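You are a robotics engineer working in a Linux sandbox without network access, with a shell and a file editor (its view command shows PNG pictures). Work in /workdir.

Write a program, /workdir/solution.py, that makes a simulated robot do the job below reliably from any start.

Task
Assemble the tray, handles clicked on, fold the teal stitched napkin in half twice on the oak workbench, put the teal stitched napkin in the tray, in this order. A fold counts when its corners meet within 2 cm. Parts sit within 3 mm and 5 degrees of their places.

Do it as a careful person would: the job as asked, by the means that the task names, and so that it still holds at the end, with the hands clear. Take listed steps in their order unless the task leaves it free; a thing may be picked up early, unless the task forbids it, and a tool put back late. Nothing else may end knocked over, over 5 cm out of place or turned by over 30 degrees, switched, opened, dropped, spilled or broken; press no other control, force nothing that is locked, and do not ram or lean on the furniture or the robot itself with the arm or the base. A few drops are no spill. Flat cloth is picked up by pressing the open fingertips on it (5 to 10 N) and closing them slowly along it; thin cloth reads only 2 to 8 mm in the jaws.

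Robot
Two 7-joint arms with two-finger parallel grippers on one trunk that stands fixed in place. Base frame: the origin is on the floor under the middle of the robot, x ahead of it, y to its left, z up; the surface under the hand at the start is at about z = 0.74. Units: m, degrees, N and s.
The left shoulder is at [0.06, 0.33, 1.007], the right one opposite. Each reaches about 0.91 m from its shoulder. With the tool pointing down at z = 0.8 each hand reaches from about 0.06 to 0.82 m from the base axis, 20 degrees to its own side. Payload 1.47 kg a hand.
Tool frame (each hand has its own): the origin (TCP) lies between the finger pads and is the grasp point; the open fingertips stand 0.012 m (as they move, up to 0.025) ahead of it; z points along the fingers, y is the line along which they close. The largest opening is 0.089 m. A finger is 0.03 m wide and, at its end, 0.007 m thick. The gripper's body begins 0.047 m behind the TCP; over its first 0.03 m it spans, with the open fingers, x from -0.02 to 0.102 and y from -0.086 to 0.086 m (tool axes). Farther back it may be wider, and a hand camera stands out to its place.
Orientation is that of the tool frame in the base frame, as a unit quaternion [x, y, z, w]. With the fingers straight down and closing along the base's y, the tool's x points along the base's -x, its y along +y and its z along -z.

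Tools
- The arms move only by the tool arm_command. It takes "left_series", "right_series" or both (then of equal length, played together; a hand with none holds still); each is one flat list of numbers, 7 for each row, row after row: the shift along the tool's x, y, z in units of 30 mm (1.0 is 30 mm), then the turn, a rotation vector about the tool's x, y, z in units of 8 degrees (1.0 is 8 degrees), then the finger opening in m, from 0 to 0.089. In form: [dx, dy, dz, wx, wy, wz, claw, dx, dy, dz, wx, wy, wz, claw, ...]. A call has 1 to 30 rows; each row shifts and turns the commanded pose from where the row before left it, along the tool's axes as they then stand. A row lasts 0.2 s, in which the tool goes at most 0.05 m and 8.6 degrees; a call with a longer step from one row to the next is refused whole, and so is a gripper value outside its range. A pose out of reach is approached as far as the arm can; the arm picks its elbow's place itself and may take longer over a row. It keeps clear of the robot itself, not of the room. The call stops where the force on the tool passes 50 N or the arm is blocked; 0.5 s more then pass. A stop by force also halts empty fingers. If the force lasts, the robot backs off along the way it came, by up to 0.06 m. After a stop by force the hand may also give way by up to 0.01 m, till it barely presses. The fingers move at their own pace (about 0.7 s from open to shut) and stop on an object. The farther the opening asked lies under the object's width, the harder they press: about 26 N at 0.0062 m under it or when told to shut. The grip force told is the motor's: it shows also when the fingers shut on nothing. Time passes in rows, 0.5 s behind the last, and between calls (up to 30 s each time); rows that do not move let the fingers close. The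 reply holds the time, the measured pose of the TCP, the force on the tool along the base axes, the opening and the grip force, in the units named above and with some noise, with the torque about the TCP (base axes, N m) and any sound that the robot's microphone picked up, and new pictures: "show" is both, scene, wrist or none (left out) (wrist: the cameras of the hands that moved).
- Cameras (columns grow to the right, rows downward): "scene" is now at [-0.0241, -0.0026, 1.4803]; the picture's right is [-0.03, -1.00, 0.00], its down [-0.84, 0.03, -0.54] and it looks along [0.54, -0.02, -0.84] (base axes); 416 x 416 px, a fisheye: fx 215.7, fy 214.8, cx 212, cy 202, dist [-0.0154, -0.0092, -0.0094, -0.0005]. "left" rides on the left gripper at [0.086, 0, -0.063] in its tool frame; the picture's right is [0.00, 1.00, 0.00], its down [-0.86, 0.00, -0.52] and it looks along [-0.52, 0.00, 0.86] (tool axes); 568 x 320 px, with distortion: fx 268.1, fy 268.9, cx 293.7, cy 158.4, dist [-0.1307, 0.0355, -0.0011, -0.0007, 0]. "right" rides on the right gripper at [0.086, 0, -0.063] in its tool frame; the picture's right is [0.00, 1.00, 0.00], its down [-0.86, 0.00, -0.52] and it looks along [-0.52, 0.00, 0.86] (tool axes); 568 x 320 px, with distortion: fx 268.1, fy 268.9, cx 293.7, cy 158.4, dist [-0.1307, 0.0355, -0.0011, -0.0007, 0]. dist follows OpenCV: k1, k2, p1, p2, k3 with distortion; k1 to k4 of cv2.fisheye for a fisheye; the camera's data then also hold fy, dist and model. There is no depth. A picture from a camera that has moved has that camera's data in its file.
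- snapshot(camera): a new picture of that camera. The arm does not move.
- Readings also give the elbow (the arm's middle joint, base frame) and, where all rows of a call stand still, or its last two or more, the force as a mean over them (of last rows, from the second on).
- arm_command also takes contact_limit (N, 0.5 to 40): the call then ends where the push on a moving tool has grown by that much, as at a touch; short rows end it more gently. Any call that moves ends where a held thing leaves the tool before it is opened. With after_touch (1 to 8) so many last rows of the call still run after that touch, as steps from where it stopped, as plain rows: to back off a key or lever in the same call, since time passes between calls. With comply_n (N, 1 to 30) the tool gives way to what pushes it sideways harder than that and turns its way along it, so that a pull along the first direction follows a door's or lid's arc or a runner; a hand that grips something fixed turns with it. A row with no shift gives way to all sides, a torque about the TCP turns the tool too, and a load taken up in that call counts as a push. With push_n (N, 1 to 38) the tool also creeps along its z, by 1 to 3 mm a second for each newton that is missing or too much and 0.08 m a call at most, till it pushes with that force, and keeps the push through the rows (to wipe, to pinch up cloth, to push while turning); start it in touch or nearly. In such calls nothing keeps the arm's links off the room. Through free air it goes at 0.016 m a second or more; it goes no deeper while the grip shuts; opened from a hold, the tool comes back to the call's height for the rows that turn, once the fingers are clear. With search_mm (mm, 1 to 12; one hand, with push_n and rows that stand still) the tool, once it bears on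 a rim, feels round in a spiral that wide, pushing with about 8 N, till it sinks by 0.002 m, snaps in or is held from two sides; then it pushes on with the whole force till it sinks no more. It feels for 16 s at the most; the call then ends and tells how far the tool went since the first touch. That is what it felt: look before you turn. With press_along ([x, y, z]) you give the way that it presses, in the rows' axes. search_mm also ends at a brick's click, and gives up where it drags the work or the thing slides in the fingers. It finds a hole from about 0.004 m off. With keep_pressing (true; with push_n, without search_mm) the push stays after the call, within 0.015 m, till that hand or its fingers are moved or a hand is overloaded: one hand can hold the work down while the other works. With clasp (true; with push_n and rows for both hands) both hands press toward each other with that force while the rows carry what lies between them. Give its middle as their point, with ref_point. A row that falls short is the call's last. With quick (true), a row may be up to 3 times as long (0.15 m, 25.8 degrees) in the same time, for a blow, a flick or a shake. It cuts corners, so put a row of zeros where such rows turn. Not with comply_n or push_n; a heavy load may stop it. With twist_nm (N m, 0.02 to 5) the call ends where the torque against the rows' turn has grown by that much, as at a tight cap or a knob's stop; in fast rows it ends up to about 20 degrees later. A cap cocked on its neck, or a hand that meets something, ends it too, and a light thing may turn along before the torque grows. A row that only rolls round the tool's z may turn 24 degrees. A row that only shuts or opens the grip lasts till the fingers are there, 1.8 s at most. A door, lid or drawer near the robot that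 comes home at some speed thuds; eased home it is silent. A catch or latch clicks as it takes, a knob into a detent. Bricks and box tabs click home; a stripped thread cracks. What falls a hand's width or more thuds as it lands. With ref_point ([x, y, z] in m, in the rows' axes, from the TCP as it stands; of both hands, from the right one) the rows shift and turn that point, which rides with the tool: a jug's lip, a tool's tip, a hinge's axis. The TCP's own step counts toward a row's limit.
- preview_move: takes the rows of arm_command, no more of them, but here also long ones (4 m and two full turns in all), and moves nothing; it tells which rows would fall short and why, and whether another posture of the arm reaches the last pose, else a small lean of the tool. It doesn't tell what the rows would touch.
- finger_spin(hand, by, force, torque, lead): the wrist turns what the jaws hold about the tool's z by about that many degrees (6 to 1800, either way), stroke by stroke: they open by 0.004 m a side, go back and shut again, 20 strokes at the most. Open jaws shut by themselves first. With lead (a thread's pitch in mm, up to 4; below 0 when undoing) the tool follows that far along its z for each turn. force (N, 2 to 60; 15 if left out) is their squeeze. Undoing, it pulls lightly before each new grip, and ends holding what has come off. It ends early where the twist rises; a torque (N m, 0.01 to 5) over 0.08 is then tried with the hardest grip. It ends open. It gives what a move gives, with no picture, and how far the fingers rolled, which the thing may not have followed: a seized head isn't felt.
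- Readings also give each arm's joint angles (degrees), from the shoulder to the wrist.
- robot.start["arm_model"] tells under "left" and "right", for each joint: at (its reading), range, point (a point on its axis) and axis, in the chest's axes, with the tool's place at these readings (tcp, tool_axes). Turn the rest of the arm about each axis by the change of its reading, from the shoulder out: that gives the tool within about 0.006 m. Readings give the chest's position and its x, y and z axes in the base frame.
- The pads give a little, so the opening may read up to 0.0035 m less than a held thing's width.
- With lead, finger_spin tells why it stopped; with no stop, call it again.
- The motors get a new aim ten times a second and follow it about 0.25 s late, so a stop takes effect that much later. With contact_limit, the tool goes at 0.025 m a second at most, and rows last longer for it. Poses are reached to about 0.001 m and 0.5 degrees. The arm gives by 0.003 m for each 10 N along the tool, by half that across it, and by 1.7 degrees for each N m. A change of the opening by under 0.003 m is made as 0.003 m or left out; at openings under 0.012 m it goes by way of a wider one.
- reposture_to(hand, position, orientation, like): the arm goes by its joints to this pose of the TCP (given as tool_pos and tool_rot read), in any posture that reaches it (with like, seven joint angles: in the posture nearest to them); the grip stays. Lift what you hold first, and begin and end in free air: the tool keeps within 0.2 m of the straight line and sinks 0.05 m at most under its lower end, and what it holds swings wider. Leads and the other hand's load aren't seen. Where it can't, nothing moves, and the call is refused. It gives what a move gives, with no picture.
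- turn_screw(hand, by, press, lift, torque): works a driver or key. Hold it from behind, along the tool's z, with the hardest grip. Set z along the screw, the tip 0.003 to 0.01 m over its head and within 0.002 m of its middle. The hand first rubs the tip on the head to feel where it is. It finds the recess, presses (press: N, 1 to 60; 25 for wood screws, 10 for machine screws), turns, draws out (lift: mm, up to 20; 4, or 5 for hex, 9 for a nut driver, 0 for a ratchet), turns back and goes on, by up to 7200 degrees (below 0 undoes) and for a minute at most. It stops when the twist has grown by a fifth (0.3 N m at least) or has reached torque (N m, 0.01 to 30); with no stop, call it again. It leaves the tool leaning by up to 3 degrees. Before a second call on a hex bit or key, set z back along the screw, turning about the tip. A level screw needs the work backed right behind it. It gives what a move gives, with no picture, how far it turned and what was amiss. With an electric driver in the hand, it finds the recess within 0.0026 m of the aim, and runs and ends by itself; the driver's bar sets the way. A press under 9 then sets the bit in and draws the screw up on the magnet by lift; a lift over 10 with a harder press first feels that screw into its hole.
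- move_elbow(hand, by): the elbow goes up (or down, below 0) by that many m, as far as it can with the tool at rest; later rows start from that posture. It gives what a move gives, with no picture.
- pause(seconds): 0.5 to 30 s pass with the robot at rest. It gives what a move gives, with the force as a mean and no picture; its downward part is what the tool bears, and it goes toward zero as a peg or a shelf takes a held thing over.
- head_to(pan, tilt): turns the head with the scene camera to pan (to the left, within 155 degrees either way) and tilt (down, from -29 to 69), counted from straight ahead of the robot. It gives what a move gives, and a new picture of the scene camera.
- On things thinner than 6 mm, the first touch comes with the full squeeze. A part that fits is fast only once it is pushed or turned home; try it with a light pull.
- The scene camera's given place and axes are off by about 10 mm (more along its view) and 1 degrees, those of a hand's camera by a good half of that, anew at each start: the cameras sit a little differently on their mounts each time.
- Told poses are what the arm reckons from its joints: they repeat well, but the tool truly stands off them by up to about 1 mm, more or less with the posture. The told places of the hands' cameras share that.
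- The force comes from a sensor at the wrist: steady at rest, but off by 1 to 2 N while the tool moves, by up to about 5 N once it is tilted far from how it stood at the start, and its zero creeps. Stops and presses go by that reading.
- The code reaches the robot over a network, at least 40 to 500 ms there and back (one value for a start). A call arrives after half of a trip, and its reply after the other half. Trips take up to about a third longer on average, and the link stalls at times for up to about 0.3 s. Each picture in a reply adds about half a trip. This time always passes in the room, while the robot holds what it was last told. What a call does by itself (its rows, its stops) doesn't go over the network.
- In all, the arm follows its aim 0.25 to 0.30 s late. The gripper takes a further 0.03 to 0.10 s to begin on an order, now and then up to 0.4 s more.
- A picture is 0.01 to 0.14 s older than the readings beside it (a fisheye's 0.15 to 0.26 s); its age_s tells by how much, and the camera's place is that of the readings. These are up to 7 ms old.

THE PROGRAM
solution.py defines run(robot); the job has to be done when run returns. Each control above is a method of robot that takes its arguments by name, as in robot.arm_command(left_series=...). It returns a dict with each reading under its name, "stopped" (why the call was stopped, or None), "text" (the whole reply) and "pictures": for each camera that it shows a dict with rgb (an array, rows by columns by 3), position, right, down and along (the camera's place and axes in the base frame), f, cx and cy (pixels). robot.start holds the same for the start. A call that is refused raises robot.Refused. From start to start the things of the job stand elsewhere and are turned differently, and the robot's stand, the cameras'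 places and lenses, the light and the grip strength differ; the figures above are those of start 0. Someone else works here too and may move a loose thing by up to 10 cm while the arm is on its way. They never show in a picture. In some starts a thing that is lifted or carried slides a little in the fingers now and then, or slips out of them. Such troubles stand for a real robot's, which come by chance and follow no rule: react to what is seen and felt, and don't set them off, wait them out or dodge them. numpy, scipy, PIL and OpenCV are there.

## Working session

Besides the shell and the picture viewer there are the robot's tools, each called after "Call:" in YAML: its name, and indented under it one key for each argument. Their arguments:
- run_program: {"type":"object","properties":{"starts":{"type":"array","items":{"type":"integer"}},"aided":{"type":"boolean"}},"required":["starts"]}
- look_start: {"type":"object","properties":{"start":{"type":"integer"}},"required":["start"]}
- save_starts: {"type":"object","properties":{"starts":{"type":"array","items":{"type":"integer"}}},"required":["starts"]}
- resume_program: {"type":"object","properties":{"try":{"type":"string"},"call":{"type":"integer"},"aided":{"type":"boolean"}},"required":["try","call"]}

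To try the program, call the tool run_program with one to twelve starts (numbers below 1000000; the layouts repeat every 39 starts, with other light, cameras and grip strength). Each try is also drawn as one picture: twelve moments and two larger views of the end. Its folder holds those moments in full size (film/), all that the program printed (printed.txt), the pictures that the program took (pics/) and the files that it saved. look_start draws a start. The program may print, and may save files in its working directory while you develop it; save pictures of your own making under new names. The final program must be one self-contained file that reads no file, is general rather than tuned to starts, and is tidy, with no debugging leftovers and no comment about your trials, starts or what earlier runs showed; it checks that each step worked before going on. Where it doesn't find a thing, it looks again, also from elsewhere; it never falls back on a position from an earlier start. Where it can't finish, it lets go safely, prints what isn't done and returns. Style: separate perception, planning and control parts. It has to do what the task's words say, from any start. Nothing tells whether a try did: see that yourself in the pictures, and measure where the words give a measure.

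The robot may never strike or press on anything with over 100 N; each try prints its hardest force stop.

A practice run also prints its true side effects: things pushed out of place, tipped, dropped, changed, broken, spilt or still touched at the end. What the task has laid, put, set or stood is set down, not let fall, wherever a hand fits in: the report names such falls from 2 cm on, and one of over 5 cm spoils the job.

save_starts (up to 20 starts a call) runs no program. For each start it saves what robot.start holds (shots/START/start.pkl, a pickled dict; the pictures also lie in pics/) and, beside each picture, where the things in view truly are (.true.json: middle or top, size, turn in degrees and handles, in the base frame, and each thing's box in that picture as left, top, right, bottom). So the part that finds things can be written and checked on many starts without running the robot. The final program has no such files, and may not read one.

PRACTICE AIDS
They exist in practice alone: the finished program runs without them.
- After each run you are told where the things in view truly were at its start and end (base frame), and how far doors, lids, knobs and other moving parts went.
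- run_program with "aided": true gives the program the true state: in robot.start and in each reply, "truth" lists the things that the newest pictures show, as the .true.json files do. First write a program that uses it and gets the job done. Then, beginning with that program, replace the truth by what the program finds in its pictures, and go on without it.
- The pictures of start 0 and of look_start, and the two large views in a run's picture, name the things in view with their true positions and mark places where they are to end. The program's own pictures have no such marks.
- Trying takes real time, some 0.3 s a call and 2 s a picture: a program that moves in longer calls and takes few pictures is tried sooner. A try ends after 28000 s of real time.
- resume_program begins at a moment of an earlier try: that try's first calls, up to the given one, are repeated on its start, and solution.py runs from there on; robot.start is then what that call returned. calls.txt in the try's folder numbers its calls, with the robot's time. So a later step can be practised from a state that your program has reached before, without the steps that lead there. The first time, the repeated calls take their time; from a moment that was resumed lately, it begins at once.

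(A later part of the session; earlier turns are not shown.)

```bash
cd /workdir && cat src/70_napkin.py src/45_cloth_plan.py
```

```text
# ======================================================================================
# The job: the napkin
# ======================================================================================
class NapkinFolder:
    """Draws the napkin near, folds it with both hands, again with the left one, and lays it in the tray."""

    ATTEMPTS = 16
    FINE, DOUBLE, BROAD = 0.025, 0.046, WIDE_OPEN  # finger openings for pinching one, two and four layers
    BIAS = {"left": -0.5 * MM, "right": -2 * MM}
    FLAP, SLACK, STROKE = 0.032, 4.5 * MM, 5
    PROPPED, REOPEN = (5.3 * MM, 7.3 * MM), 0.03
    STROKES = [(0.0, 0.027), (-0.04, 0.032), (0.04, 0.032)]

    def __init__(self, place, scout):
        self.place, self.scout, self.link = place, scout, place.link
        self.left, self.right = place.left, place.right
        self.layout = self.side = self.last_seen = None
        self.strokes, self.pinches = [], {}

    @property
    def kit(self):
        return self.place.kit

    # ---- the steps --------------------------------------------------------------------
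    def fold(self):
        self.retry(self.next_fold)

    def put_in_tray(self):
        self.retry(self.carry)

    def retry(self, step):
        """Repeat a step until it tells that all is done, letting go after each mishap."""
        reason = "the napkin would not lie as it should"
        for attempt in range(self.ATTEMPTS):
            try:
                if step(attempt):
                    return
            except Mishap as mishap:
                print(f"Mishap: {mishap}.")
                reason = mishap
                self.let_go()
        raise Failed(reason)

    def next_fold(self, attempt):
        """Look at the napkin and do what is due; tells whether it is folded twice."""
        self.place.park(self.right)
        if not self.layout:
            y = Layout.lane(self.kit)
            view = self.place.look_at(self.left, np.array([0.32, y, BENCH_LEVEL]), 0.32, 0)
            self.layout = Layout(self.kit, bench_front(view, y))
        outline = self.find()
        self.side = self.side or np.sqrt(outline.area)
        if outline.covers([self.side, self.side], 0.02):
            off = self.layout.open.inv() @ outline.frame
            if length(off.p) > 0.012 or abs(off.yaw) > 5:
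                self.draw(outline, self.layout.open)
            else:
                self.fold_first(outline)
        elif outline.covers([self.side / 2, self.side], 0.025):
            self.fold_second(outline)
        elif outline.covers([self.side / 2, self.side / 2], 0.035):
            if not self.strokes:
                return True
            self.stroke(outline, *self.strokes.pop(0))
        else:
            raise Failed("the napkin lies crumpled")
        return False

    # ---- looking ----------------------------------------------------------------------
    def find(self):
        """The napkin's whole outline, seen from straight above."""
        y = Layout.lane(self.kit)
        places = [[self.kit.pose.p[0], y + 0.05], [0.45, y], [0.42, 0.0], [0.72, y + 0.1], [0.45, y + 0.2], [0.4, -0.15]]
        for target in ([] if self.last_seen is None else [self.last_seen]) + places:
            distance = 0.3 if target is self.last_seen else 0.4
            for _ in range(3):
                outline = find_outline(self.place.look_at(self.left, at_level(target, CLOTH_LEVEL), distance, 0), self.kit)
                if outline is None:
                    break
                is_centred = length(outline.frame.p[:2] - target[:2]) < 0.04
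                target = outline.frame.p
                if outline.is_whole and is_centred:
                    self.last_seen = target
                    return outline
                distance = 0.3 if outline.is_whole else 0.4
        raise Mishap("the napkin is not in sight")

    @staticmethod
    def is_left_behind(view, end):
        """Whether cloth still lies where the near half of a lifted end lay."""
        return cloth_share(view, end(np.mgrid[-0.045:-0.015:7j, 0.0:0.05:11j, 0:0:1j].reshape(3, -1).T)) > 0.4

    def outline_in(self, view):
        outline = find_outline(view, self.kit)
        if outline is None:
            raise Mishap("the napkin is not where it was")
        return outline

    # ---- working the cloth --------------------------------------------------------------
    def draw(self, outline, goal):
        """Press the open fingers on the napkin's near edge and slide it to the goal."""
        arm, hold = self.left, tool_on(X * (0.022 - outline.size[0] / 2), 0, WIDE_OPEN)
        self.hover(arm, outline.frame @ hold, WIDE_OPEN)
        arm.move((outline.frame @ hold).raised(3 * MM))
        arm.press_down(4)
        end = goal @ hold
        arm.move(Pose(at_level(end.p, arm.pose.p[2]), end.R), step=0.012, push_n=4)
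        self.rise([arm], 0.05)
        self.last_seen = goal.p

    def fold_first(self, outline):
        frame, reach = outline.frame, outline.size[1] / 2 - 0.018
        tools = {}
        for arm, y in ((self.left, reach), (self.right, -reach)):
            guess = outline.centred(frame @ Pose(Y * y))
            self.hover(arm, tool_on(guess.p, frame.yaw + 90, self.FINE), self.FINE)
            middle = self.outline_in(arm.look()).centred(guess)
            if length(middle.p - guess.p) > 5 * MM:
                raise Mishap("the napkin is not where it was")
            tools[arm] = tool_on(middle(X * self.BIAS[arm.hand]), frame.yaw + 90, self.FINE)
        self.pinch(tools, 8)
        if min(arm.width for arm in tools) < 0.8 * MM:
            raise Mishap("a hand got no hold of the napkin")
        self.drape(tools, frame, self.layout.first_crease, self.FINE)

    def fold_second(self, outline):
        arm, line, opening, flap = self.left, outline.centre_line(), self.DOUBLE, self.FLAP
        half = outline.extent(line)
        self.hover(arm, tool_on(line(X * (half - flap)), line.yaw - 90, opening), opening)
        end = self.outline_in(arm.look()).extent(line)
        if abs(end - half) > 6 * MM:
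            raise Mishap("the napkin is not where it was")
        start = line @ Pose(X * (end - flap))
        self.pinch({arm: tool_on(start.p, line.yaw - 90, opening)}, 10)
        for _ in range(3):
            if self.PROPPED[0] < arm.width < self.PROPPED[1]:
                self.work_fingers([arm], [*np.arange(0.012, self.REOPEN, 4 * MM), *np.arange(self.REOPEN, 0.011, -3 * MM), 0.0, 0.0, 0.0], push_n=10)
        hold = start.inv() @ arm.pose

        def goal(rest):
            """Where the pinch belongs when so much of the strip lies ahead of it."""
            return start @ Pose([2 * (half - rest) + self.SLACK, 2 * MM, 0.0])

        def follow(frames):
            arm.move(*[frame @ hold for frame in frames], step=0.012, rest=2)

        rising = plan_turnover(start, goal(2 * half - flap - opening / 2), [0.1, 0.2, 0.35, 0.5, 0.65])
        follow(rising)
        view = arm.look()
        if self.is_left_behind(view, line @ Pose(X * end)):
            follow([*rising[::-1], start.raised(3 * MM)])
            self.unpinch(drift=-0.5)
            raise Mishap("a layer of the napkin stayed behind")
        over = goal(end - flap + self.outline_in(view).extent(line.reversed()))
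        follow(plan_turnover(start, over, [0.8, 0.9, 1.0]))
        self.unclasp(0.03)
        arm.move((over @ hold).shifted(0.06 * Z - 0.01 * line.R[:, 0]), step=0.008)
        self.last_seen, self.strokes = line(-X * half / 2), list(self.STROKES)

    def stroke(self, outline, aside, inset):
        """Pin the quartered napkin near its crease with one fingertip, and sweep the other out over its loose ends."""
        arm, opening = self.left, 0.012
        tool = tool_on(outline.frame([aside, outline.size[1] / 2 - inset, 4 * MM]), outline.frame.yaw, opening)
        self.hover(arm, tool, opening)
        arm.move(tool.raised(4 * MM))
        self.spread([arm], WIDE_OPEN, 0.5, 6 * MM)

    def carry(self, attempt):
        square = self.find()
        self.place.park(self.left)
        self.scout.locate_tray()
        floor = self.kit.pose.raised(Kit.FLOOR + 1.5 * MM)
        plans = {arm: plan_carry(arm.reach, square, floor, self.BROAD) for arm in (self.left, self.right)}
        arm = max(plans, key=lambda arm: min(arm.reach.spare(pose) for pose in plans[arm]))
        take, over, give = plans[arm]
        self.place.park(self.place.other(arm))
        self.hover(arm, take, self.BROAD)
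        self.pinch({arm: take}, 6, 4 * MM)
        give = give.raised(arm.pose.p[2] - take.p[2])
        arm.move(Pose(at_level(arm.pose.p, over.p[2]), arm.pose.R), over, step=0.02, rest=3)
        arm.move(give.raised(0.02), give.raised(5 * MM), step=0.012)
        self.unpinch()
        self.rise([arm], 0.06)
        self.place.park(arm)
        return True

    def hover(self, arm, tool, opening):
        arm.opening = opening
        for _ in range(2):
            self.place.travel(arm, tool.raised(0.04), rest=2)
            if not arm.is_wound_up:
                break

    def rise(self, arms, height):
        self.link.move({arm: [arm.pose.raised(height)] for arm in arms})

    def work_fingers(self, arms, openings, **options):
        self.link.play({arm: [[0.0] * 6 + [float(opening)] for opening in openings] for arm in arms}, **options)
        for arm in arms:
            arm.opening = float(openings[-1])

    def pinch(self, tools, push, pace=3 * MM):
        opening = next(iter(tools)).opening
        self.link.move({arm: [tool.raised(0.02), tool.raised(4 * MM)] for arm, tool in tools.items()})
        self.work_fingers(tools, [opening] * 5, push_n=push)
        self.work_fingers(tools, [*np.arange(opening - pace, 0.011, -pace), 0.0, 0.0, 0.0], push_n=push)
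        self.pinches = {arm: (arm.pose, opening) for arm in tools}

    def spread(self, arms, wide, drift, pace):
        """Press the fingertips down, open them, and lift them; the tool drifts along its y by a share of the opening."""
        openings = np.linspace(0.012, wide, int((wide - 0.012) / pace) + 2)
        self.work_fingers(arms, [next(iter(arms)).opening] * 5, push_n=self.STROKE)
        shift = drift * (openings[1] - openings[0]) / 0.03
        rows = [[0.0, shift, 0.0, 0.0, 0.0, 0.0, opening] for opening in openings[1:]] + [[0.0] * 6 + [wide]]
        self.link.play({arm: rows for arm in arms}, push_n=self.STROKE)
        for arm in arms:
            arm.opening = wide
        self.rise(arms, 0.03)

    def unpinch(self, drift=0.0):
        """Undo the pinches on what lies under them: the opening fingertips smooth the cloth out again."""
        pinches, self.pinches = self.pinches, {}
        self.spread(pinches, min(max(opening for _, opening in pinches.values()) + 0.015, WIDE_OPEN), drift, 4 * MM)

    def unclasp(self, opening):
        """Let the pinched cloth go just above where it is to lie."""
        pinches, self.pinches = self.pinches, {}
        self.work_fingers(pinches, [opening] * 4)

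    def drape(self, arms, fold_line, crease, opening):
        """Lift the pinched fold line, trail the cloth down with its crease at the given place, and let go."""
        holds = {arm: fold_line.inv() @ arm.pose for arm in arms}
        holds = {arm: hold.shifted(Y * np.sign(hold.p[1]) * 1.5 * MM) for arm, hold in holds.items()}

        def follow(frames, **options):
            self.link.move({arm: [frame @ hold for frame in frames] for arm, hold in holds.items()}, **options)

        over, down, away = plan_drape(fold_line, crease, self.side / 2 + 4 * MM - 0.4 * opening)
        self.last_seen = crease(-X * self.side / 4)
        follow(over, step=0.02, rest=3)
        follow(down, step=0.015, rest=1)
        self.unclasp(0.025)
        follow(away, step=0.01)

    def let_go(self):
        """Bring what the fingers hold back to where they took it, smooth it out there, and lift the hands."""
        if self.pinches:
            self.link.move({arm: [Pose(at_level(pose.p, max(arm.pose.p[2], pose.p[2])), pose.R), pose.raised(2 * MM)]
                            for arm, (pose, _) in self.pinches.items()}, step=0.012)
            self.unpinch()
        low = [arm for arm in (self.left, self.right) if arm.pose.p[2] < BENCH_LEVEL + 0.05]
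        if low:
            self.rise(low, 0.04)


# ======================================================================================
# Planning: the napkin
#
# The first fold is made by pinching the fold line and lifting it, so that the halves hang side
# by side, and trailing them down. For the second, one end is pinched and turned over on to the
# other; the hem that the pinch leaves is then stroked out.
# ======================================================================================
class Layout:
    """Where the napkin is folded: beside the board, near the bench's front edge."""

    def __init__(self, kit, front):
        y = self.lane(kit)
        self.open = Pose([front + 0.2, y, CLOTH_LEVEL])
        self.first_crease = Pose([front + 0.185, y, CLOTH_LEVEL])

    @staticmethod
    def lane(kit):
        return Box(kit.pose, *Kit.BOARD).high[1] + 0.138


def tool_on(point, facing, opening):
    """The upright tool with its fingertips at the point."""
    return Pose(point + Z * fingertip_depth(opening), tool_axes(facing))


def plan_drape(fold_line, crease, drop, lean=10.0, trail=0.03):
    """Frames that the fold line goes through: up and over, down to the crease's place, and away when let go.

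    The cloth hangs `drop` below the fingers, and it is laid along the crease frame's x.
    """
    def at(x, height, leaning=0.0):
        return crease @ Pose([x, 0.0, height], turn(Y, leaning))

    back, high = -drop - trail - 0.02, drop + 0.02
    start, swing = at(back, high), wrap(crease.yaw - fold_line.yaw)
    over = [Pose(at_level(fold_line.p + t * (start.p - fold_line.p), start.p[2]), turn(Z, fold_line.yaw + t * swing))
            for t in np.linspace(0.0, 1.0, 5)]
    down = [at(back + 0.005, drop + 0.004), at(back + 0.035, drop - 0.012), at(back + 0.035 + 0.6 * drop, 0.45 * drop, lean / 2),
            at(0.01 - trail, 0.025, lean), at(-0.008, 0.016, lean), at(0.0, 0.008, lean)]
    return over, down, [at(0.04, 0.008, lean), at(0.045, 0.06)]


def plan_turnover(start, end, stages, lean=20.0):
    """Frames on the arch over which a pinched end goes; the stages run from 0 to 1."""
    height = 0.45 * length(end.p - start.p)
    return [Pose(start.p + (end.p - start.p) * (1 - np.cos(t * np.pi)) / 2 + Z * (height * np.sin(t * np.pi) + 0.01 * t),
                 start.R @ turn(Y, -lean * t)) for t in stages]


def plan_carry(reach, square, floor, opening):
    """The tool's poses for taking the folded napkin up, over the tray, and for setting it down on the tray's floor.

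    The pinch gathers it into a ridge along its second crease, which is stiff enough to carry both ends.
    """
    take = tool_on(square.frame([-8 * MM, -4 * MM, 2.5 * MM]), square.frame.yaw, opening)
    gives = [floor @ Pose(R=turn(Z, 90 * k)) @ square.frame.inv() @ take for k in range(4)]
    give = min(gives, key=lambda give: abs(reach.roll(give)))
    return take, give.raised(0.125), give
```

```bash
cd /workdir && cat src/50_control.py src/35_cloth.py
```

```text
# ======================================================================================
# Control
# ======================================================================================
SAG = 0.02  # how far a held part may slide down in the fingers unnoticed


class Link:
    """The robot's controls, and what it last told."""

    def __init__(self, robot):
        self.robot, self.readings, self.arms, self.heard = robot, dict(robot.start), [], ""

    def call(self, control, **arguments):
        try:
            reply = getattr(self.robot, control)(**arguments)
        except self.robot.Refused as refusal:
            raise Mishap(f"{control} was refused: {refusal}") from None
        self.readings.update(reply)
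        self.heard = reply.get("heard", "")
        for arm in self.arms:
            arm.follow_load(reply["stopped"] or "")
        return reply

    def play(self, rows_of, **options):
        """Run each hand's rows, all together. Tells whether they ended at a touch."""
        count = len(next(iter(rows_of.values())))
        for first in range(0, count, 30):
            series = {f"{arm.hand}_series": np.ravel(rows[first:first + 30]).tolist() for arm, rows in rows_of.items()}
            reply = self.call("arm_command", **series, **options)
            stopped = reply["stopped"] or ""
            if "as much as was asked" in stopped:
                return True
            if stopped:
                raise Mishap(stopped)
        return False

    def move(self, goals_of, step=0.045, rest=0, tries=1, **options):
        """Take each hand through its goals, in step with the other; tells whether that ended at a touch."""
        paths = {arm: [arm.pose] for arm in goals_of}
        for goals in zip(*goals_of.values()):
            count = max(len(arm.reach.between(paths[arm][-1], goal, step)) for arm, goal in zip(paths, goals))
            for arm, goal in zip(paths, goals):
                paths[arm] += arm.reach.between(paths[arm][-1], goal, step, count)
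        touched = self.play({arm: arm.rows(path) + arm.still(rest) for arm, path in paths.items()}, **options)
        if touched or "push_n" in options or all(arm.is_at(path[-1]) for arm, path in paths.items()):
            return touched
        if not tries:
            raise FellShort("the arm fell short of a pose")
        return self.move({arm: path[-1:] for arm, path in paths.items()}, step, rest, tries - 1, **options)


class FellShort(Mishap):
    pass


class Arm:
    """One arm with its gripper and its camera."""

    def __init__(self, link, hand):
        self.link, self.hand = link, hand
        self.reach, self.lens = Reach(link.readings, hand), Lens()
        self.opening = min(WIDE_OPEN, self.width)
        self.load = self.grasp = None
        link.arms.append(self)

    def read(self, name):
        return self.link.readings[f"{self.hand}_{name}"]

    @property
    def pose(self):
        return Pose(self.read("tool_pos"), Rotation.from_quat(self.read("tool_rot")).as_matrix())

    @property
    def force(self):
        return np.array(self.read("force"))

    @property
    def width(self):
        return self.read("grip_width")

    @property
    def is_wound_up(self):
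        return abs(self.read("joint angles")[2]) > 60

    def is_at(self, goal):
        return length(goal.p - self.pose.p) < 0.012 and length(rotation_vector(goal.R @ self.pose.R.T)) < 0.06

    def boxes(self):
        return finger_boxes(self.pose, self.width) + body_boxes(self.pose)

    def outline(self, sag=0.0):
        """Points on the gripper and on the part that it holds, were that to slide down by `sag`, in the tool frame."""
        points = gripper_outline(round(max(self.opening, self.width), 3))
        if not self.load:
            return points
        held = self.grasp.tool.inv()(self.load.outline)
        return np.r_[points, held, held - sag * self.pose.R[2]]

    def take_load(self, part, grasp):
        self.load, self.grasp, part.held = part, grasp, True

    def give_up_load(self):
        part, self.load = self.load, None
        part.held = any(arm.load is part for arm in self.link.arms)

    def follow_load(self, stopped):
        """Keep the held part's pose up to date, and notice when it is gone."""
        if self.load:
            part = self.load
            part.pose = self.pose @ self.grasp.tool.inv()
            if "left the tool" in stopped or self.width < self.grasp.width / 2:
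                self.give_up_load()
                if not part.held:
                    part.pose = part.pose.raised(BENCH_LEVEL + 0.015 - part.middle[2])
                raise Mishap(f"a {part.kind} slipped out of the fingers")

    def rows(self, path):
        changes = [a.inv() @ b for a, b in zip(path, path[1:])]
        return [[*(change.p / 0.03), *(np.degrees(rotation_vector(change.R)) / 8.0), self.opening] for change in changes]

    def still(self, count):
        return [[0.0] * 6 + [self.opening]] * count

    def move(self, *goals, **options):
        return self.link.move({self: goals}, **options)

    def line_up(self, goal):
        """Go to the goal and take out what is left of the error across the bench."""
        for _ in range(3):
            self.move(goal, step=0.012, rest=2)
            if np.abs(goal.p - self.pose.p)[:2].max() < 0.55 * MM:
                break

    def feel_towards(self, goal, force, step=3 * MM):
        """Go slowly towards the goal; tells whether the tool touched something on the way."""
        return self.move(goal, step=step, contact_limit=force)

    def press_down(self, force, *goals, rest=4, step=0.5 * MM):
        """Push straight down with the force, while sliding through the goals if there are any."""
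        self.move(*goals, step=step, rest=rest, push_n=force, press_along=(self.pose.R.T @ -Z).tolist())

    def grip(self, opening):
        self.opening = float(np.clip(opening, 0.0, WIDE_OPEN))
        self.link.play({self: self.still(1)})

    def reposture(self, goal):
        """Go to the pose with the elbow up and the wrist in the middle of its range."""
        like = np.clip(self.reach.angles(goal), *self.reach.limits.T)
        self.link.call("reposture_to", hand=self.hand, position=goal.p.tolist(),
                       orientation=Rotation.from_matrix(goal.R).as_quat().tolist(), like=like.tolist())

    def look(self):
        picture = self.link.call("snapshot", camera=self.hand)["pictures"][self.hand]
        return View(picture, self.lens, self.width)


class Workplace:
    """Both arms and the head at the bench, with what is known to stand on it."""

    def __init__(self, robot):
        self.link = Link(robot)
        self.left, self.right = Arm(self.link, "left"), Arm(self.link, "right")
        self.head_lens, self.kit = Lens(), None

    def other(self, arm):
        return self.right if arm is self.left else self.left

    def solids(self, without=None):
        return self.kit.solids(without) if self.kit else []

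    def parking(self, arm):
        return Pose([0.48, 0.52 * np.sign(arm.reach.shoulder[1]), BENCH_LEVEL + 0.24], tool_axes(0))

    def park(self, arm):
        self.travel(arm, self.parking(arm))

    def travel(self, arm, goal, rest=0):
        """Go to the goal clear of everything."""
        solids = self.solids(arm.load) + self.other(arm).boxes()
        if not arm.load and arm.is_wound_up:
            self.unwind(arm)
        try:
            arm.move(*plan_route(arm.reach, arm.pose, goal, arm.outline(SAG), solids), rest=rest)
        except FellShort:
            if arm.load:
                raise
            self.unwind(arm)
            arm.move(*plan_route(arm.reach, arm.pose, goal, arm.outline(), solids), rest=rest)

    def unwind(self, arm):
        """Rise into free air and bring the elbow back up."""
        high = Pose(at_level(arm.pose.p, max(arm.pose.p[2], BENCH_LEVEL + 0.2)), arm.pose.R)
        try:
            arm.move(high)
        except FellShort:
            pass
        outward = at_level(arm.pose.p - arm.reach.shoulder, 0.0)
        above = arm.reach.shoulder + unit(outward) * np.clip(length(outward), 0.4, 0.6)
        arm.reposture(Pose(at_level(above, high.p[2]), tool_axes(heading(outward))))

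    def look_at(self, arm, target, distance, facing=None, slant=0.0, aside=0.0):
        facing = heading(target - arm.reach.shoulder) if facing is None else facing
        arm.opening = arm.opening if arm.load else WIDE_OPEN
        pose = plan_view(arm.reach, arm.outline(SAG), self.solids(arm.load), target, distance, facing, slant, aside)
        self.travel(arm, pose, rest=2)
        return arm.look()

    def look_twice(self, arm, target, distance, facing=None, slant=0.0):
        """Two views of the target, from its left and its right."""
        return [self.look_at(arm, target, distance, facing, slant, way * 0.27 * distance) for way in (-1, 1)]

    def overview(self, pan=0.0, tilt=55.0):
        self.link.call("head_to", pan=pan, tilt=tilt)
        self.link.call("pause", seconds=0.5)
        return View(self.link.call("snapshot", camera="scene")["pictures"]["scene"], self.head_lens)


# ======================================================================================
# Perception: the napkin
# ======================================================================================
CLOTH_LEVEL = BENCH_LEVEL + 1.5 * MM


class Outline:
    """The napkin's rim as one view shows it, with the least rectangle round it (its x roughly ahead)."""

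    def __init__(self, rim, is_edge):
        self.edge, self.is_whole = rim[is_edge], bool(is_edge.all())
        flat = rim[:, :2].astype(np.float32)
        centre, size, angle = cv2.minAreaRect(flat)
        quarters = round(angle / 90)
        self.frame = Pose([*centre, rim[0, 2]], turn(Z, angle - 90 * quarters))
        self.size = np.roll(size, quarters)
        self.area = cv2.contourArea(flat)

    def extent(self, ray, band=8 * MM):
        """How far the napkin reaches along the x axis of the frame `ray`."""
        points = ray.inv()(self.edge)
        along = points[(np.abs(points[:, 1]) < band) & (points[:, 0] > 0), 0]
        if len(along) < 4:
            raise Mishap("an edge of the napkin is not where it was")
        return np.median(along[along > along.max() - 4 * MM])

    def centred(self, ray):
        """The frame shifted along its x axis to midway between two edges."""
        return ray @ Pose(X * (self.extent(ray) - self.extent(ray.reversed())) / 2)

    def centre_line(self):
        """For a napkin halved towards the robot: the frame along its middle, parallel to its corners, x to the left."""
        rays = [(self.frame @ Pose(Y * y)).reversed() for y in (-0.105, 0.105)]
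        right, left = (ray(X * self.extent(ray)) for ray in rays)
        line = Pose((left + right) / 2, turn(Z, heading(left - right)))
        return self.centred(line @ Pose([0.0, -self.size[1] / 4, MM]))

    def covers(self, size, slack):
        """Whether it is a rectangle of about this size."""
        return bool(np.all(np.abs(self.size - size) < slack) and self.area > 0.8 * self.size.prod())


def cloth_mask(view, shade=0.3):
    red, blue, light = view.colours()
    return (blue - red > 0.27) & (light > -shade)


def cloth_share(view, points):
    """How many of these points the napkin covers in the view."""
    return sample(cloth_mask(view, 0.6).astype(np.float32), view.project(points)).mean()


def find_outline(view, kit, level=CLOTH_LEVEL):
    """The outline of the broadest white patch in the view, or None."""
    board = view.silhouette(Box(kit.pose, *Kit.BOARD)) > view.silhouette(Box(kit.pose, *Kit.BASE))
    covered = grown(board, 2) | grown(sum(view.silhouette(box) for box in view.fingers), 4)
    white = (cloth_mask(view) & ~covered).astype(np.uint8)
    depth = cv2.distanceTransform(white, cv2.DIST_L2, 3)
    if depth.max() < 12:
        return None
    labels = cv2.connectedComponents(white)[1]
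    patch = (labels == labels.flat[np.argmax(depth)]).astype(np.uint8)
    rim = cv2.findContours(patch, cv2.RETR_EXTERNAL, cv2.CHAIN_APPROX_NONE)[0][0][:, 0]
    return Outline(view.on_level(rim, level), view.inside(rim) & ~grown(covered, 1)[rim[:, 1], rim[:, 0]])


def bench_front(view, y):
    """How near to the robot the bench comes, at about this y."""
    red, blue, light = view.colours()
    bare, points = view.from_above((np.hypot(red, blue) < 0.15) & (light > -0.5), np.array([0.35, y, BENCH_LEVEL]), 0.25, 4 * MM)
    rows = np.flatnonzero((bare[:, 40:-40] > 0.5).mean(1) > 0.5)
    if len(rows) < 5:
        raise Mishap("the bench's edge is not in sight")
    return points[rows[0], 0, 0]
```

```bash
cd /workdir && cat src/60_tray.py
```

```text
# ======================================================================================
# The job: keeping track of the kit
# ======================================================================================
class Scout:
    """Finds the kit and its parts with the right hand's camera, and finds them again when they have moved."""

    def __init__(self, place):
        self.place, self.arm = place, place.right
        self.bench = None

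    @property
    def kit(self):
        return self.place.kit

    def find_kit(self, attempt):
        self.place.park(self.arm)
        view = self.place.overview(pan=(-5, -25, 15)[attempt % 3])
        pose = spot_kit(view, np.array([0.68, -0.05, 0.0]), 0.3, np.arange(-180.0, 180.0, 4.0))
        if pose is None:
            raise Mishap("the tray kit is not in sight")
        self.place.kit, self.bench = Kit(pose), free_bench(view, BENCH_LEVEL)
        middle, ahead = pose(Z * Kit.FLOOR), heading(pose.p - self.arm.reach.shoulder)
        views = [self.place.look_at(self.arm, middle, distance, ahead + turned, slant)
                 for distance, turned, slant in ((0.29, -100, -20), (0.2, -20, -10), (0.24, 70, 0))]
        pose, share = calibrate(views, self.kit, (30, 30, 0.25, 5))
        if share < 0.5:
            raise Mishap("the tray's base was not made out")
        self.place.kit = Kit(pose)

    def calibrate_left(self, attempt):
        left = self.place.left
        self.place.park(self.arm)
        middle, ahead = self.kit.pose(Z * Kit.FLOOR), heading(self.kit.pose.p - left.reach.shoulder)
        views = [self.place.look_at(left, middle, distance, ahead + turned + 10 * attempt, slant)
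                 for distance, turned, slant in ((0.3, 35, 5), (0.2, -25, -10))]
        self.place.park(left)
        pose, share = calibrate(views, self.kit, (0.3, 0.3, 0.1, 0.1))
        if share < 0.5 or length(pose.p - self.kit.pose.p) > 4 * MM:
            self.find_kit(attempt)
            raise Mishap("the left hand did not make out the tray's base")

    def track_tray(self, views, radius=7 * MM):
        """Update the tray's place from these views; tells whether they show it about where it was."""
        pose, share = fit_tray(views, self.kit, radius)
        if share > 0.6:
            self.kit.move_to(pose)
        return share > 0.6

    def locate_tray(self):
        for attempt in range(3):
            views = self.place.look_twice(self.arm, self.kit.pose(Z * Kit.FLOOR), 0.26)
            if self.track_tray(views, 0.02):
                return
            self.place.park(self.arm)
            view = self.place.overview(pan=(-5, -25, 15)[attempt])
            pose = spot_kit(view, self.kit.pose.p, 0.2, self.kit.pose.yaw + np.arange(-60.0, 61.0, 2.0))
            if pose:
                self.kit.move_to(pose)
                self.bench = free_bench(view, BENCH_LEVEL)
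        raise Mishap("the tray is not in sight")

    def is_in_tray(self, part):
        return np.abs(self.kit.pose.inv()(part.middle)[:2]).max() < 0.1

    def locate(self, part):
        measure, search = ((self.measure_handle, self.search_for_handle) if part.kind == "handle"
                           else (self.measure_side, self.search_for_side))
        if not measure(part):
            believed = self.kit.pose
            self.locate_tray()
            if length(self.kit.pose.p - believed.p) < 5 * MM or not measure(part):
                search(part)

    def measure_side(self, side):
        """Look along the top of a side that stands; tells whether it was found."""
        if side.pose.tilt > 25 or side.pose.p[2] > self.kit.level + 0.035:
            return False
        top = side.pose(Z * 0.034)
        outward = heading(top - self.arm.reach.shoulder)
        facing = min((side.pose.yaw, side.pose.yaw + 180), key=lambda f: abs(wrap(f - outward)))
        views = self.place.look_twice(self.arm, top, 0.21, facing, -5)
        if self.is_in_tray(side) and not self.track_tray(views):
            return False
        pose, share = fit_standing_side(views, side, self.kit)
        if share > 0.6:
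            side.pose = pose
        return share > 0.6

    def search_for_side(self, side):
        """Look where the side was last, then where it may have got to."""
        lost_at = at_level(side.middle, self.kit.level)
        places = [lost_at, self.kit.pose([0.0, -0.2, 0.0]), self.kit.pose([0.0, 0.0, 0.0]), lost_at - 0.2 * X,
                  self.kit.pose([-0.2, -0.2, 0.0]), self.kit.pose([0.0, -0.45, 0.0])]
        for target in places:
            for distance in (0.36, 0.27):
                views = self.place.look_twice(self.arm, target, distance, slant=6)
                views.append(self.place.look_at(self.arm, target, distance, slant=-22))
                pose, score = find_side(views, side, self.kit)
                if score < 0.12:
                    break
                target = pose(side.centre)
            if score > 0.2:
                side.pose = pose
                if pose.tilt < 10:
                    self.measure_side(side)
                return
        raise Mishap(f"a {side.kind} is not in sight")

    def measure_handle(self, handle, near=None):
        """Look closely at a handle from two or more sides; tells whether it was found."""
        near = handle.middle if near is None else near
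        others = [other.pose for other in self.kit.handles if other is not handle]
        for _ in range(3):
            views = self.place.look_twice(self.arm, near, 0.19)
            if self.is_in_tray(handle):
                self.track_tray(views)
            pose = find_handle(views, near, self.kit, others, handle)
            if pose is None:
                views.append(self.place.look_at(self.arm, near, 0.19, slant=-25))
                pose = find_handle(views, near, self.kit, others, handle)
            if pose is None:
                break
            handle.pose = self.kit.settled(handle, pose)
            if length(handle.middle - near) < 0.017:
                return True
            near = handle.middle
        return False

    def search_for_handle(self, handle):
        lost_at, others = handle.middle, [other for other in self.kit.handles if other is not handle]
        for shift in ((0, 0), (-0.15, 0.1), (-0.15, -0.2), (0.1, 0.15), (0.1, -0.2)):
            view = self.place.look_at(self.arm, at_level(lost_at + [*shift, 0.0], self.kit.level), 0.36)
            for point in spot_handles(view, self.kit.level + 8 * MM):
                if all(length((point - other.middle)[:2]) > 0.04 for other in others) and self.measure_handle(handle, point):
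                    return
        raise Mishap("a handle is not in sight")

    def find_handles(self):
        """Look over the board and round it until both handles are known."""
        for target, distance, turned in (((0, -0.2), 0.36, 0), ((-0.08, -0.36), 0.3, 25), ((0.08, -0.3), 0.3, -25),
                                         ((0, 0), 0.36, 0), ((-0.2, -0.15), 0.36, 0), ((0, -0.55), 0.36, 0)):
            if len(self.kit.handles) == 2:
                return
            view = self.place.look_at(self.arm, self.kit.pose([*target, 0.0]), distance, self.kit.pose.yaw + turned)
            for point in spot_handles(view, self.kit.level + 8 * MM):
                if len(self.kit.handles) < 2 and all(length((point - h.middle)[:2]) > 0.045 for h in self.kit.handles):
                    handle = Part("handle", Pose(point - Z * 17 * MM))
                    self.kit.handles.append(handle)
                    if not self.measure_handle(handle, point):
                        self.kit.handles.remove(handle)


# ======================================================================================
# The job: the tray
# ======================================================================================
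class TrayBuilder:
    """Fits the four sides and the two handles; the right hand does the fitting."""

    ATTEMPTS = 12
    # Where a part rests on the tray just beside its place: along it, inwards and up (mm).
    PERCH = {"plain side": (0, 20, 4), "notched side": (8, 20, 34), "handle": (28, 4, 18)}
    CROSS = [(0, 0), (1.2, 0), (-1.2, 0), (0, 1.2), (0, -1.2), (1.2, 1.2), (-1.2, -1.2), (1.2, -1.2), (-1.2, 1.2),
             (2.4, 0), (-2.4, 0)]
    TRIALS = {"plain side": [(0, 0), (0, 0)], "notched side": CROSS, "handle": CROSS[:5]}

    def __init__(self, place, scout):
        self.place, self.scout, self.arm, self.helper = place, scout, place.right, place.left

    @property
    def kit(self):
        return self.place.kit

    # ---- the steps --------------------------------------------------------------------
    def survey(self):
        for arm in (self.helper, self.arm):
            arm.reposture(self.place.parking(arm))
        self.retry(self.scout.find_kit)
        self.retry(self.scout.calibrate_left)
        self.scout.find_handles()

    def fit_sides(self):
        self.retry(self.fit_loose_sides)

    def fit_handles(self):
        for seat in Kit.SEATS:
            self.scout.find_handles()
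            loose = [handle for handle in self.kit.handles if not handle.fitted]
            if not loose:
                raise Failed("a handle was not found")
            handle = min(loose, key=lambda h: h.pose.tilt)
            handle.place = seat
            self.retry(lambda _: self.fit(handle))

    def retry(self, step, *arguments):
        """Try a step until it works, setting down what is held after each mishap."""
        for attempt in range(self.ATTEMPTS):
            try:
                self.come_clear()
                return step(*arguments, attempt)
            except Mishap as mishap:
                print(f"Mishap: {mishap}.")
                reason = mishap
        raise Failed(reason)

    def come_clear(self):
        """Empty both hands and bring the left one out of the way."""
        if self.helper.load and self.arm.load:
            self.release(self.helper)
        for arm in (self.helper, self.arm):
            if arm.load:
                self.put_aside(arm)
            if arm is self.helper and length(arm.pose.p - self.place.parking(arm).p) > 0.05:
                arm.move(arm.pose.shifted(-0.05 * arm.pose.R[:, 2]))
                self.place.park(arm)

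    def fit_loose_sides(self, _):
        """Until a notched side locks them, the plain ones count as loose."""
        locked = self.kit.sides[2].fitted
        for side in self.kit.sides:
            side.fitted &= locked
        for side in self.kit.sides:
            if not side.fitted:
                for handle in self.kit.handles:
                    self.clear_away(handle, side)
                self.fit(side)

    def clear_away(self, handle, side):
        """Take a handle off the base, unless it is hard to get at and not yet in the side's way."""
        def is_on_base():
            return np.abs(self.kit.pose.inv()(handle.pose(handle.outline))[:, :2]).max(1).min() < 0.105

        for _ in range(4):
            if not is_on_base():
                return
            if (keeps_clear(handle.pose(handle.outline), side.boxes(self.kit.pose @ side.place), 0.012)
                    and not plan_loose_grasp(self.arm.reach, handle, self.place.solids(handle))):
                return
            self.scout.locate(handle)
            if is_on_base():
                self.stand_up(handle)
        raise Mishap("a handle stays on the tray's base")

    def fit(self, part):
        for _ in range(5):
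            self.scout.locate(part)
            if self.is_home(part):
                part.pose, part.fitted = self.kit.pose @ part.place, True
                return
            plan = plan_fitting(self.arm.reach, part, self.kit.pose @ part.place, self.place.solids(part))
            self.insert(part, *plan) if plan else self.stand_up(part)
        raise Mishap(f"a {part.kind} did not stay in its place")

    def is_home(self, part):
        off = (self.kit.pose @ part.place).inv() @ part.pose
        play, tilt = {"plain side": ((2, 3.5, 2), 1.5), "notched side": ((2.4, 2.4, 2), 1.5), "handle": ((2.4, 2.4, 2), 8)}[part.kind]
        return np.all(np.abs(off.p) / MM < play) and off.tilt < tilt and abs(off.R[1, 0]) < 0.07

    # ---- handling ---------------------------------------------------------------------
    def take(self, arm, part, grasp):
        tool = part.pose @ grasp.tool
        arm.opening = grasp.opening
        above = tool.shifted(-0.035 * tool.R[:, 2] if part.pose.tilt > 10 else Z * 0.035)
        self.place.travel(arm, above, rest=1)
        if arm.feel_towards(tool, 6, 5 * MM) and length(arm.pose.p - tool.p) > 4 * MM:
            arm.move(above)
            raise Mishap(f"the fingers met something on the way to a {part.kind}")
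        arm.grip(0.0)
        if abs(arm.width - grasp.width) > 3.5 * MM:
            arm.grip(grasp.opening)
            arm.move(above)
            raise Mishap(f"the fingers missed a {part.kind}")
        off = tool.inv() @ arm.pose
        grasp.tool = grasp.tool.nudged(np.r_[off.p * [1, 0, 1], rotation_vector(off.R) * Y])
        arm.take_load(part, grasp)

    def carry(self, arm, pose):
        self.place.travel(arm, pose @ arm.grasp.tool, rest=2)

    def set_down(self, arm, pose):
        """Lower the held part on to what is under the pose and leave it there."""
        self.carry(arm, pose.raised(SAG + 5 * MM))
        arm.feel_towards((pose @ arm.grasp.tool).raised(-8 * MM), 3, 2 * MM)
        self.release(arm)

    def release(self, arm):
        arm.give_up_load()
        arm.grip(arm.grasp.opening)
        arm.move(arm.pose.raised(0.055))

    def put_aside(self, arm, axes=None):
        """Set the held part down on the free bench, turned as it is or as the axes tell."""
        part = arm.load
        laid = Pose(part.pose.p, part.pose.R if axes is None else axes)
        lowest = (laid @ arm.grasp.tool)(arm.outline())[:, 2].min()
        self.set_down(arm, laid.shifted(plan_spot(self.scout.bench, self.kit, part) - at_level(laid(part.centre), lowest)))

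    def stand_up(self, part):
        """Stand a part that lies on the free bench, or at least bring it to where that is easier."""
        plan = plan_loose_grasp(self.arm.reach, part, self.place.solids(part))
        if plan is None:
            self.drag(part)
            return
        grasp, passable = plan
        self.take(self.arm, part, grasp)
        if not passable:
            self.put_aside(self.arm, turn(Z, 180 - heading(part.pose.R[:, 2])) @ part.pose.R)
            return
        held, second = plan_handover(part, grasp, plan_spot(self.scout.bench, self.kit, part))
        self.carry(self.arm, held)
        self.hand_over(part, second)
        self.put_aside(self.helper, turn(Z, held.yaw))
        self.place.park(self.helper)

    def drag(self, part):
        """Draw a part into the open under the shut fingertips."""
        tool, shift = plan_drag(self.arm.reach, part, self.kit)
        self.arm.grip(0.0)
        self.place.travel(self.arm, tool.raised(0.025))
        if not self.arm.feel_towards(tool.raised(-6 * MM), 3):
            raise Mishap(f"the fingers missed a {part.kind}")
        self.arm.press_down(4, self.arm.pose.shifted(shift), rest=0, step=3 * MM)
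        self.arm.move(self.arm.pose.raised(0.04))
        part.pose = part.pose.shifted(shift)

    def hand_over(self, part, grasp):
        """Pass the part from the right hand to the left."""
        tool = part.pose @ grasp.tool
        ready = tool.shifted(-0.06 * tool.R[:, 2])
        self.helper.opening = grasp.opening
        self.place.travel(self.helper, ready.shifted([0.0, 0.04, 0.0]))
        self.helper.move(ready, rest=2)
        if part.kind == "handle":
            views = [self.helper.look(), self.arm.look()]
            pose, share, _ = fit_handle([BrassPatch(view, part.middle, self.arm.boxes()) for view in views], part.pose)
            if share > 0.7:
                self.arm.grasp.tool, tool = pose.inv() @ self.arm.pose, pose @ grasp.tool
        self.helper.move(tool.shifted(-0.04 * tool.R[:, 2]))
        self.helper.feel_towards(tool, 6, 5 * MM)
        self.helper.grip(0.0)
        if abs(self.helper.width - grasp.width) > 3 * MM:
            self.helper.grip(grasp.opening)
            raise Mishap(f"the left hand missed a {part.kind}")
        self.helper.take_load(part, grasp)
        self.arm.give_up_load()
        self.arm.grip(self.arm.grasp.opening)
        self.arm.move(self.arm.pose.shifted(-0.05 * self.arm.pose.R[:, 2]), self.arm.pose.shifted([0.0, -0.16, 0.08]))

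    # ---- fitting ----------------------------------------------------------------------
    def insert(self, part, grasp, goal):
        """Take the part and lower it into its place; where it catches, lift it and try just beside."""
        goal, (along, inwards, up) = self.kit.pose.inv() @ goal, np.array(self.PERCH[part.kind]) * MM
        inward, hover = -unit(at_level(goal.p, 0.0)), up + 6 * MM
        self.take(self.arm, part, grasp)
        self.sight(goal.shifted(0.02 * inward + Z * (hover + SAG)))
        lengthwise = max((goal.R[:, 0], -goal.R[:, 0]), key=lambda way: way @ self.kit.pose.inv()(self.arm.reach.shoulder))
        self.sound(self.kit.pose @ goal.shifted(along * lengthwise + inwards * inward + up * Z))
        home = self.kit.pose @ goal @ grasp.tool
        for shift in self.TRIALS[part.kind]:
            aim = home.shifted(part.pose.upright().R[:, :2] @ shift * MM)
            self.arm.line_up(aim.raised(hover))
            gap = self.lower(part, aim)
            if gap < (4 if part.kind == "handle" else 9) * MM:
                if part.kind == "handle":
                    self.click()
                self.release(self.arm)
                return
            self.arm.move(self.arm.pose.raised(hover - gap), step=0.012)
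        raise Mishap(f"a {part.kind} did not go home")

    def sight(self, pose):
        """Hold the part at this pose of the tray's frame, and measure the tray from there."""
        for _ in range(2):
            self.carry(self.arm, self.kit.pose @ pose)
            if self.scout.track_tray([self.arm.look()]):
                return
            self.scout.locate_tray()
        self.carry(self.arm, self.kit.pose @ pose)

    def sound(self, perch):
        """Touch the held part down on the perch, to learn how low it hangs in the fingers."""
        arm, tool = self.arm, perch @ self.arm.grasp.tool
        arm.move(tool.raised(SAG + 6 * MM), rest=1)
        if not arm.feel_towards(tool.raised(-6 * MM), 3):
            raise Mishap("the tray was not felt under the held part")
        arm.grasp.tool = arm.grasp.tool.raised(arm.pose.p[2] - tool.p[2])
        arm.move(arm.pose.raised(7 * MM), step=0.012)

    def lower(self, part, home):
        """Lower the held part as far as it goes; gives how far it stays above its place."""
        def gap():
            return self.arm.pose.p[2] - home.p[2]

        along, across, _ = part.pose.upright().R.T
        for _ in range(5):
            self.arm.feel_towards(self.arm.pose.raised(-gap() - 3 * MM), 5)
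            caught_at = gap()
            self.arm.press_down(8 if caught_at < 9 * MM else 5)
            if gap() < (4 if part.kind == "handle" else 2) * MM or gap() > 0.025:
                break
            if gap() < caught_at - 2 * MM:
                continue
            on_rim = caught_at < (14 if part.kind == "handle" else 9) * MM
            walls_may_tip = not on_rim and not self.kit.sides[2].fitted
            if not self.slide_in(across if on_rim else along, (1.5, -3, 1.5) if walls_may_tip else (2, -4, 6, -8, 4)):
                break
        return gap()

    def slide_in(self, way, strokes):
        """Slide the held part to and fro (mm) under a light push; tells whether it sank."""
        level = self.arm.pose.p[2]
        for stroke in strokes:
            self.arm.press_down(3, self.arm.pose.shifted(way * stroke * MM), rest=2)
            if self.arm.pose.p[2] < level - 1.5 * MM:
                return True
        return False

    def click(self):
        """Press ever harder until the handle snaps on, or slides in the fingers."""
        level = self.arm.pose.p[2]
        for force in (17, 21, 25, 29, 34):
            self.arm.press_down(force, rest=3)
            if "snap" in self.place.link.heard or self.arm.pose.p[2] < level - 6 * MM:
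                return
```

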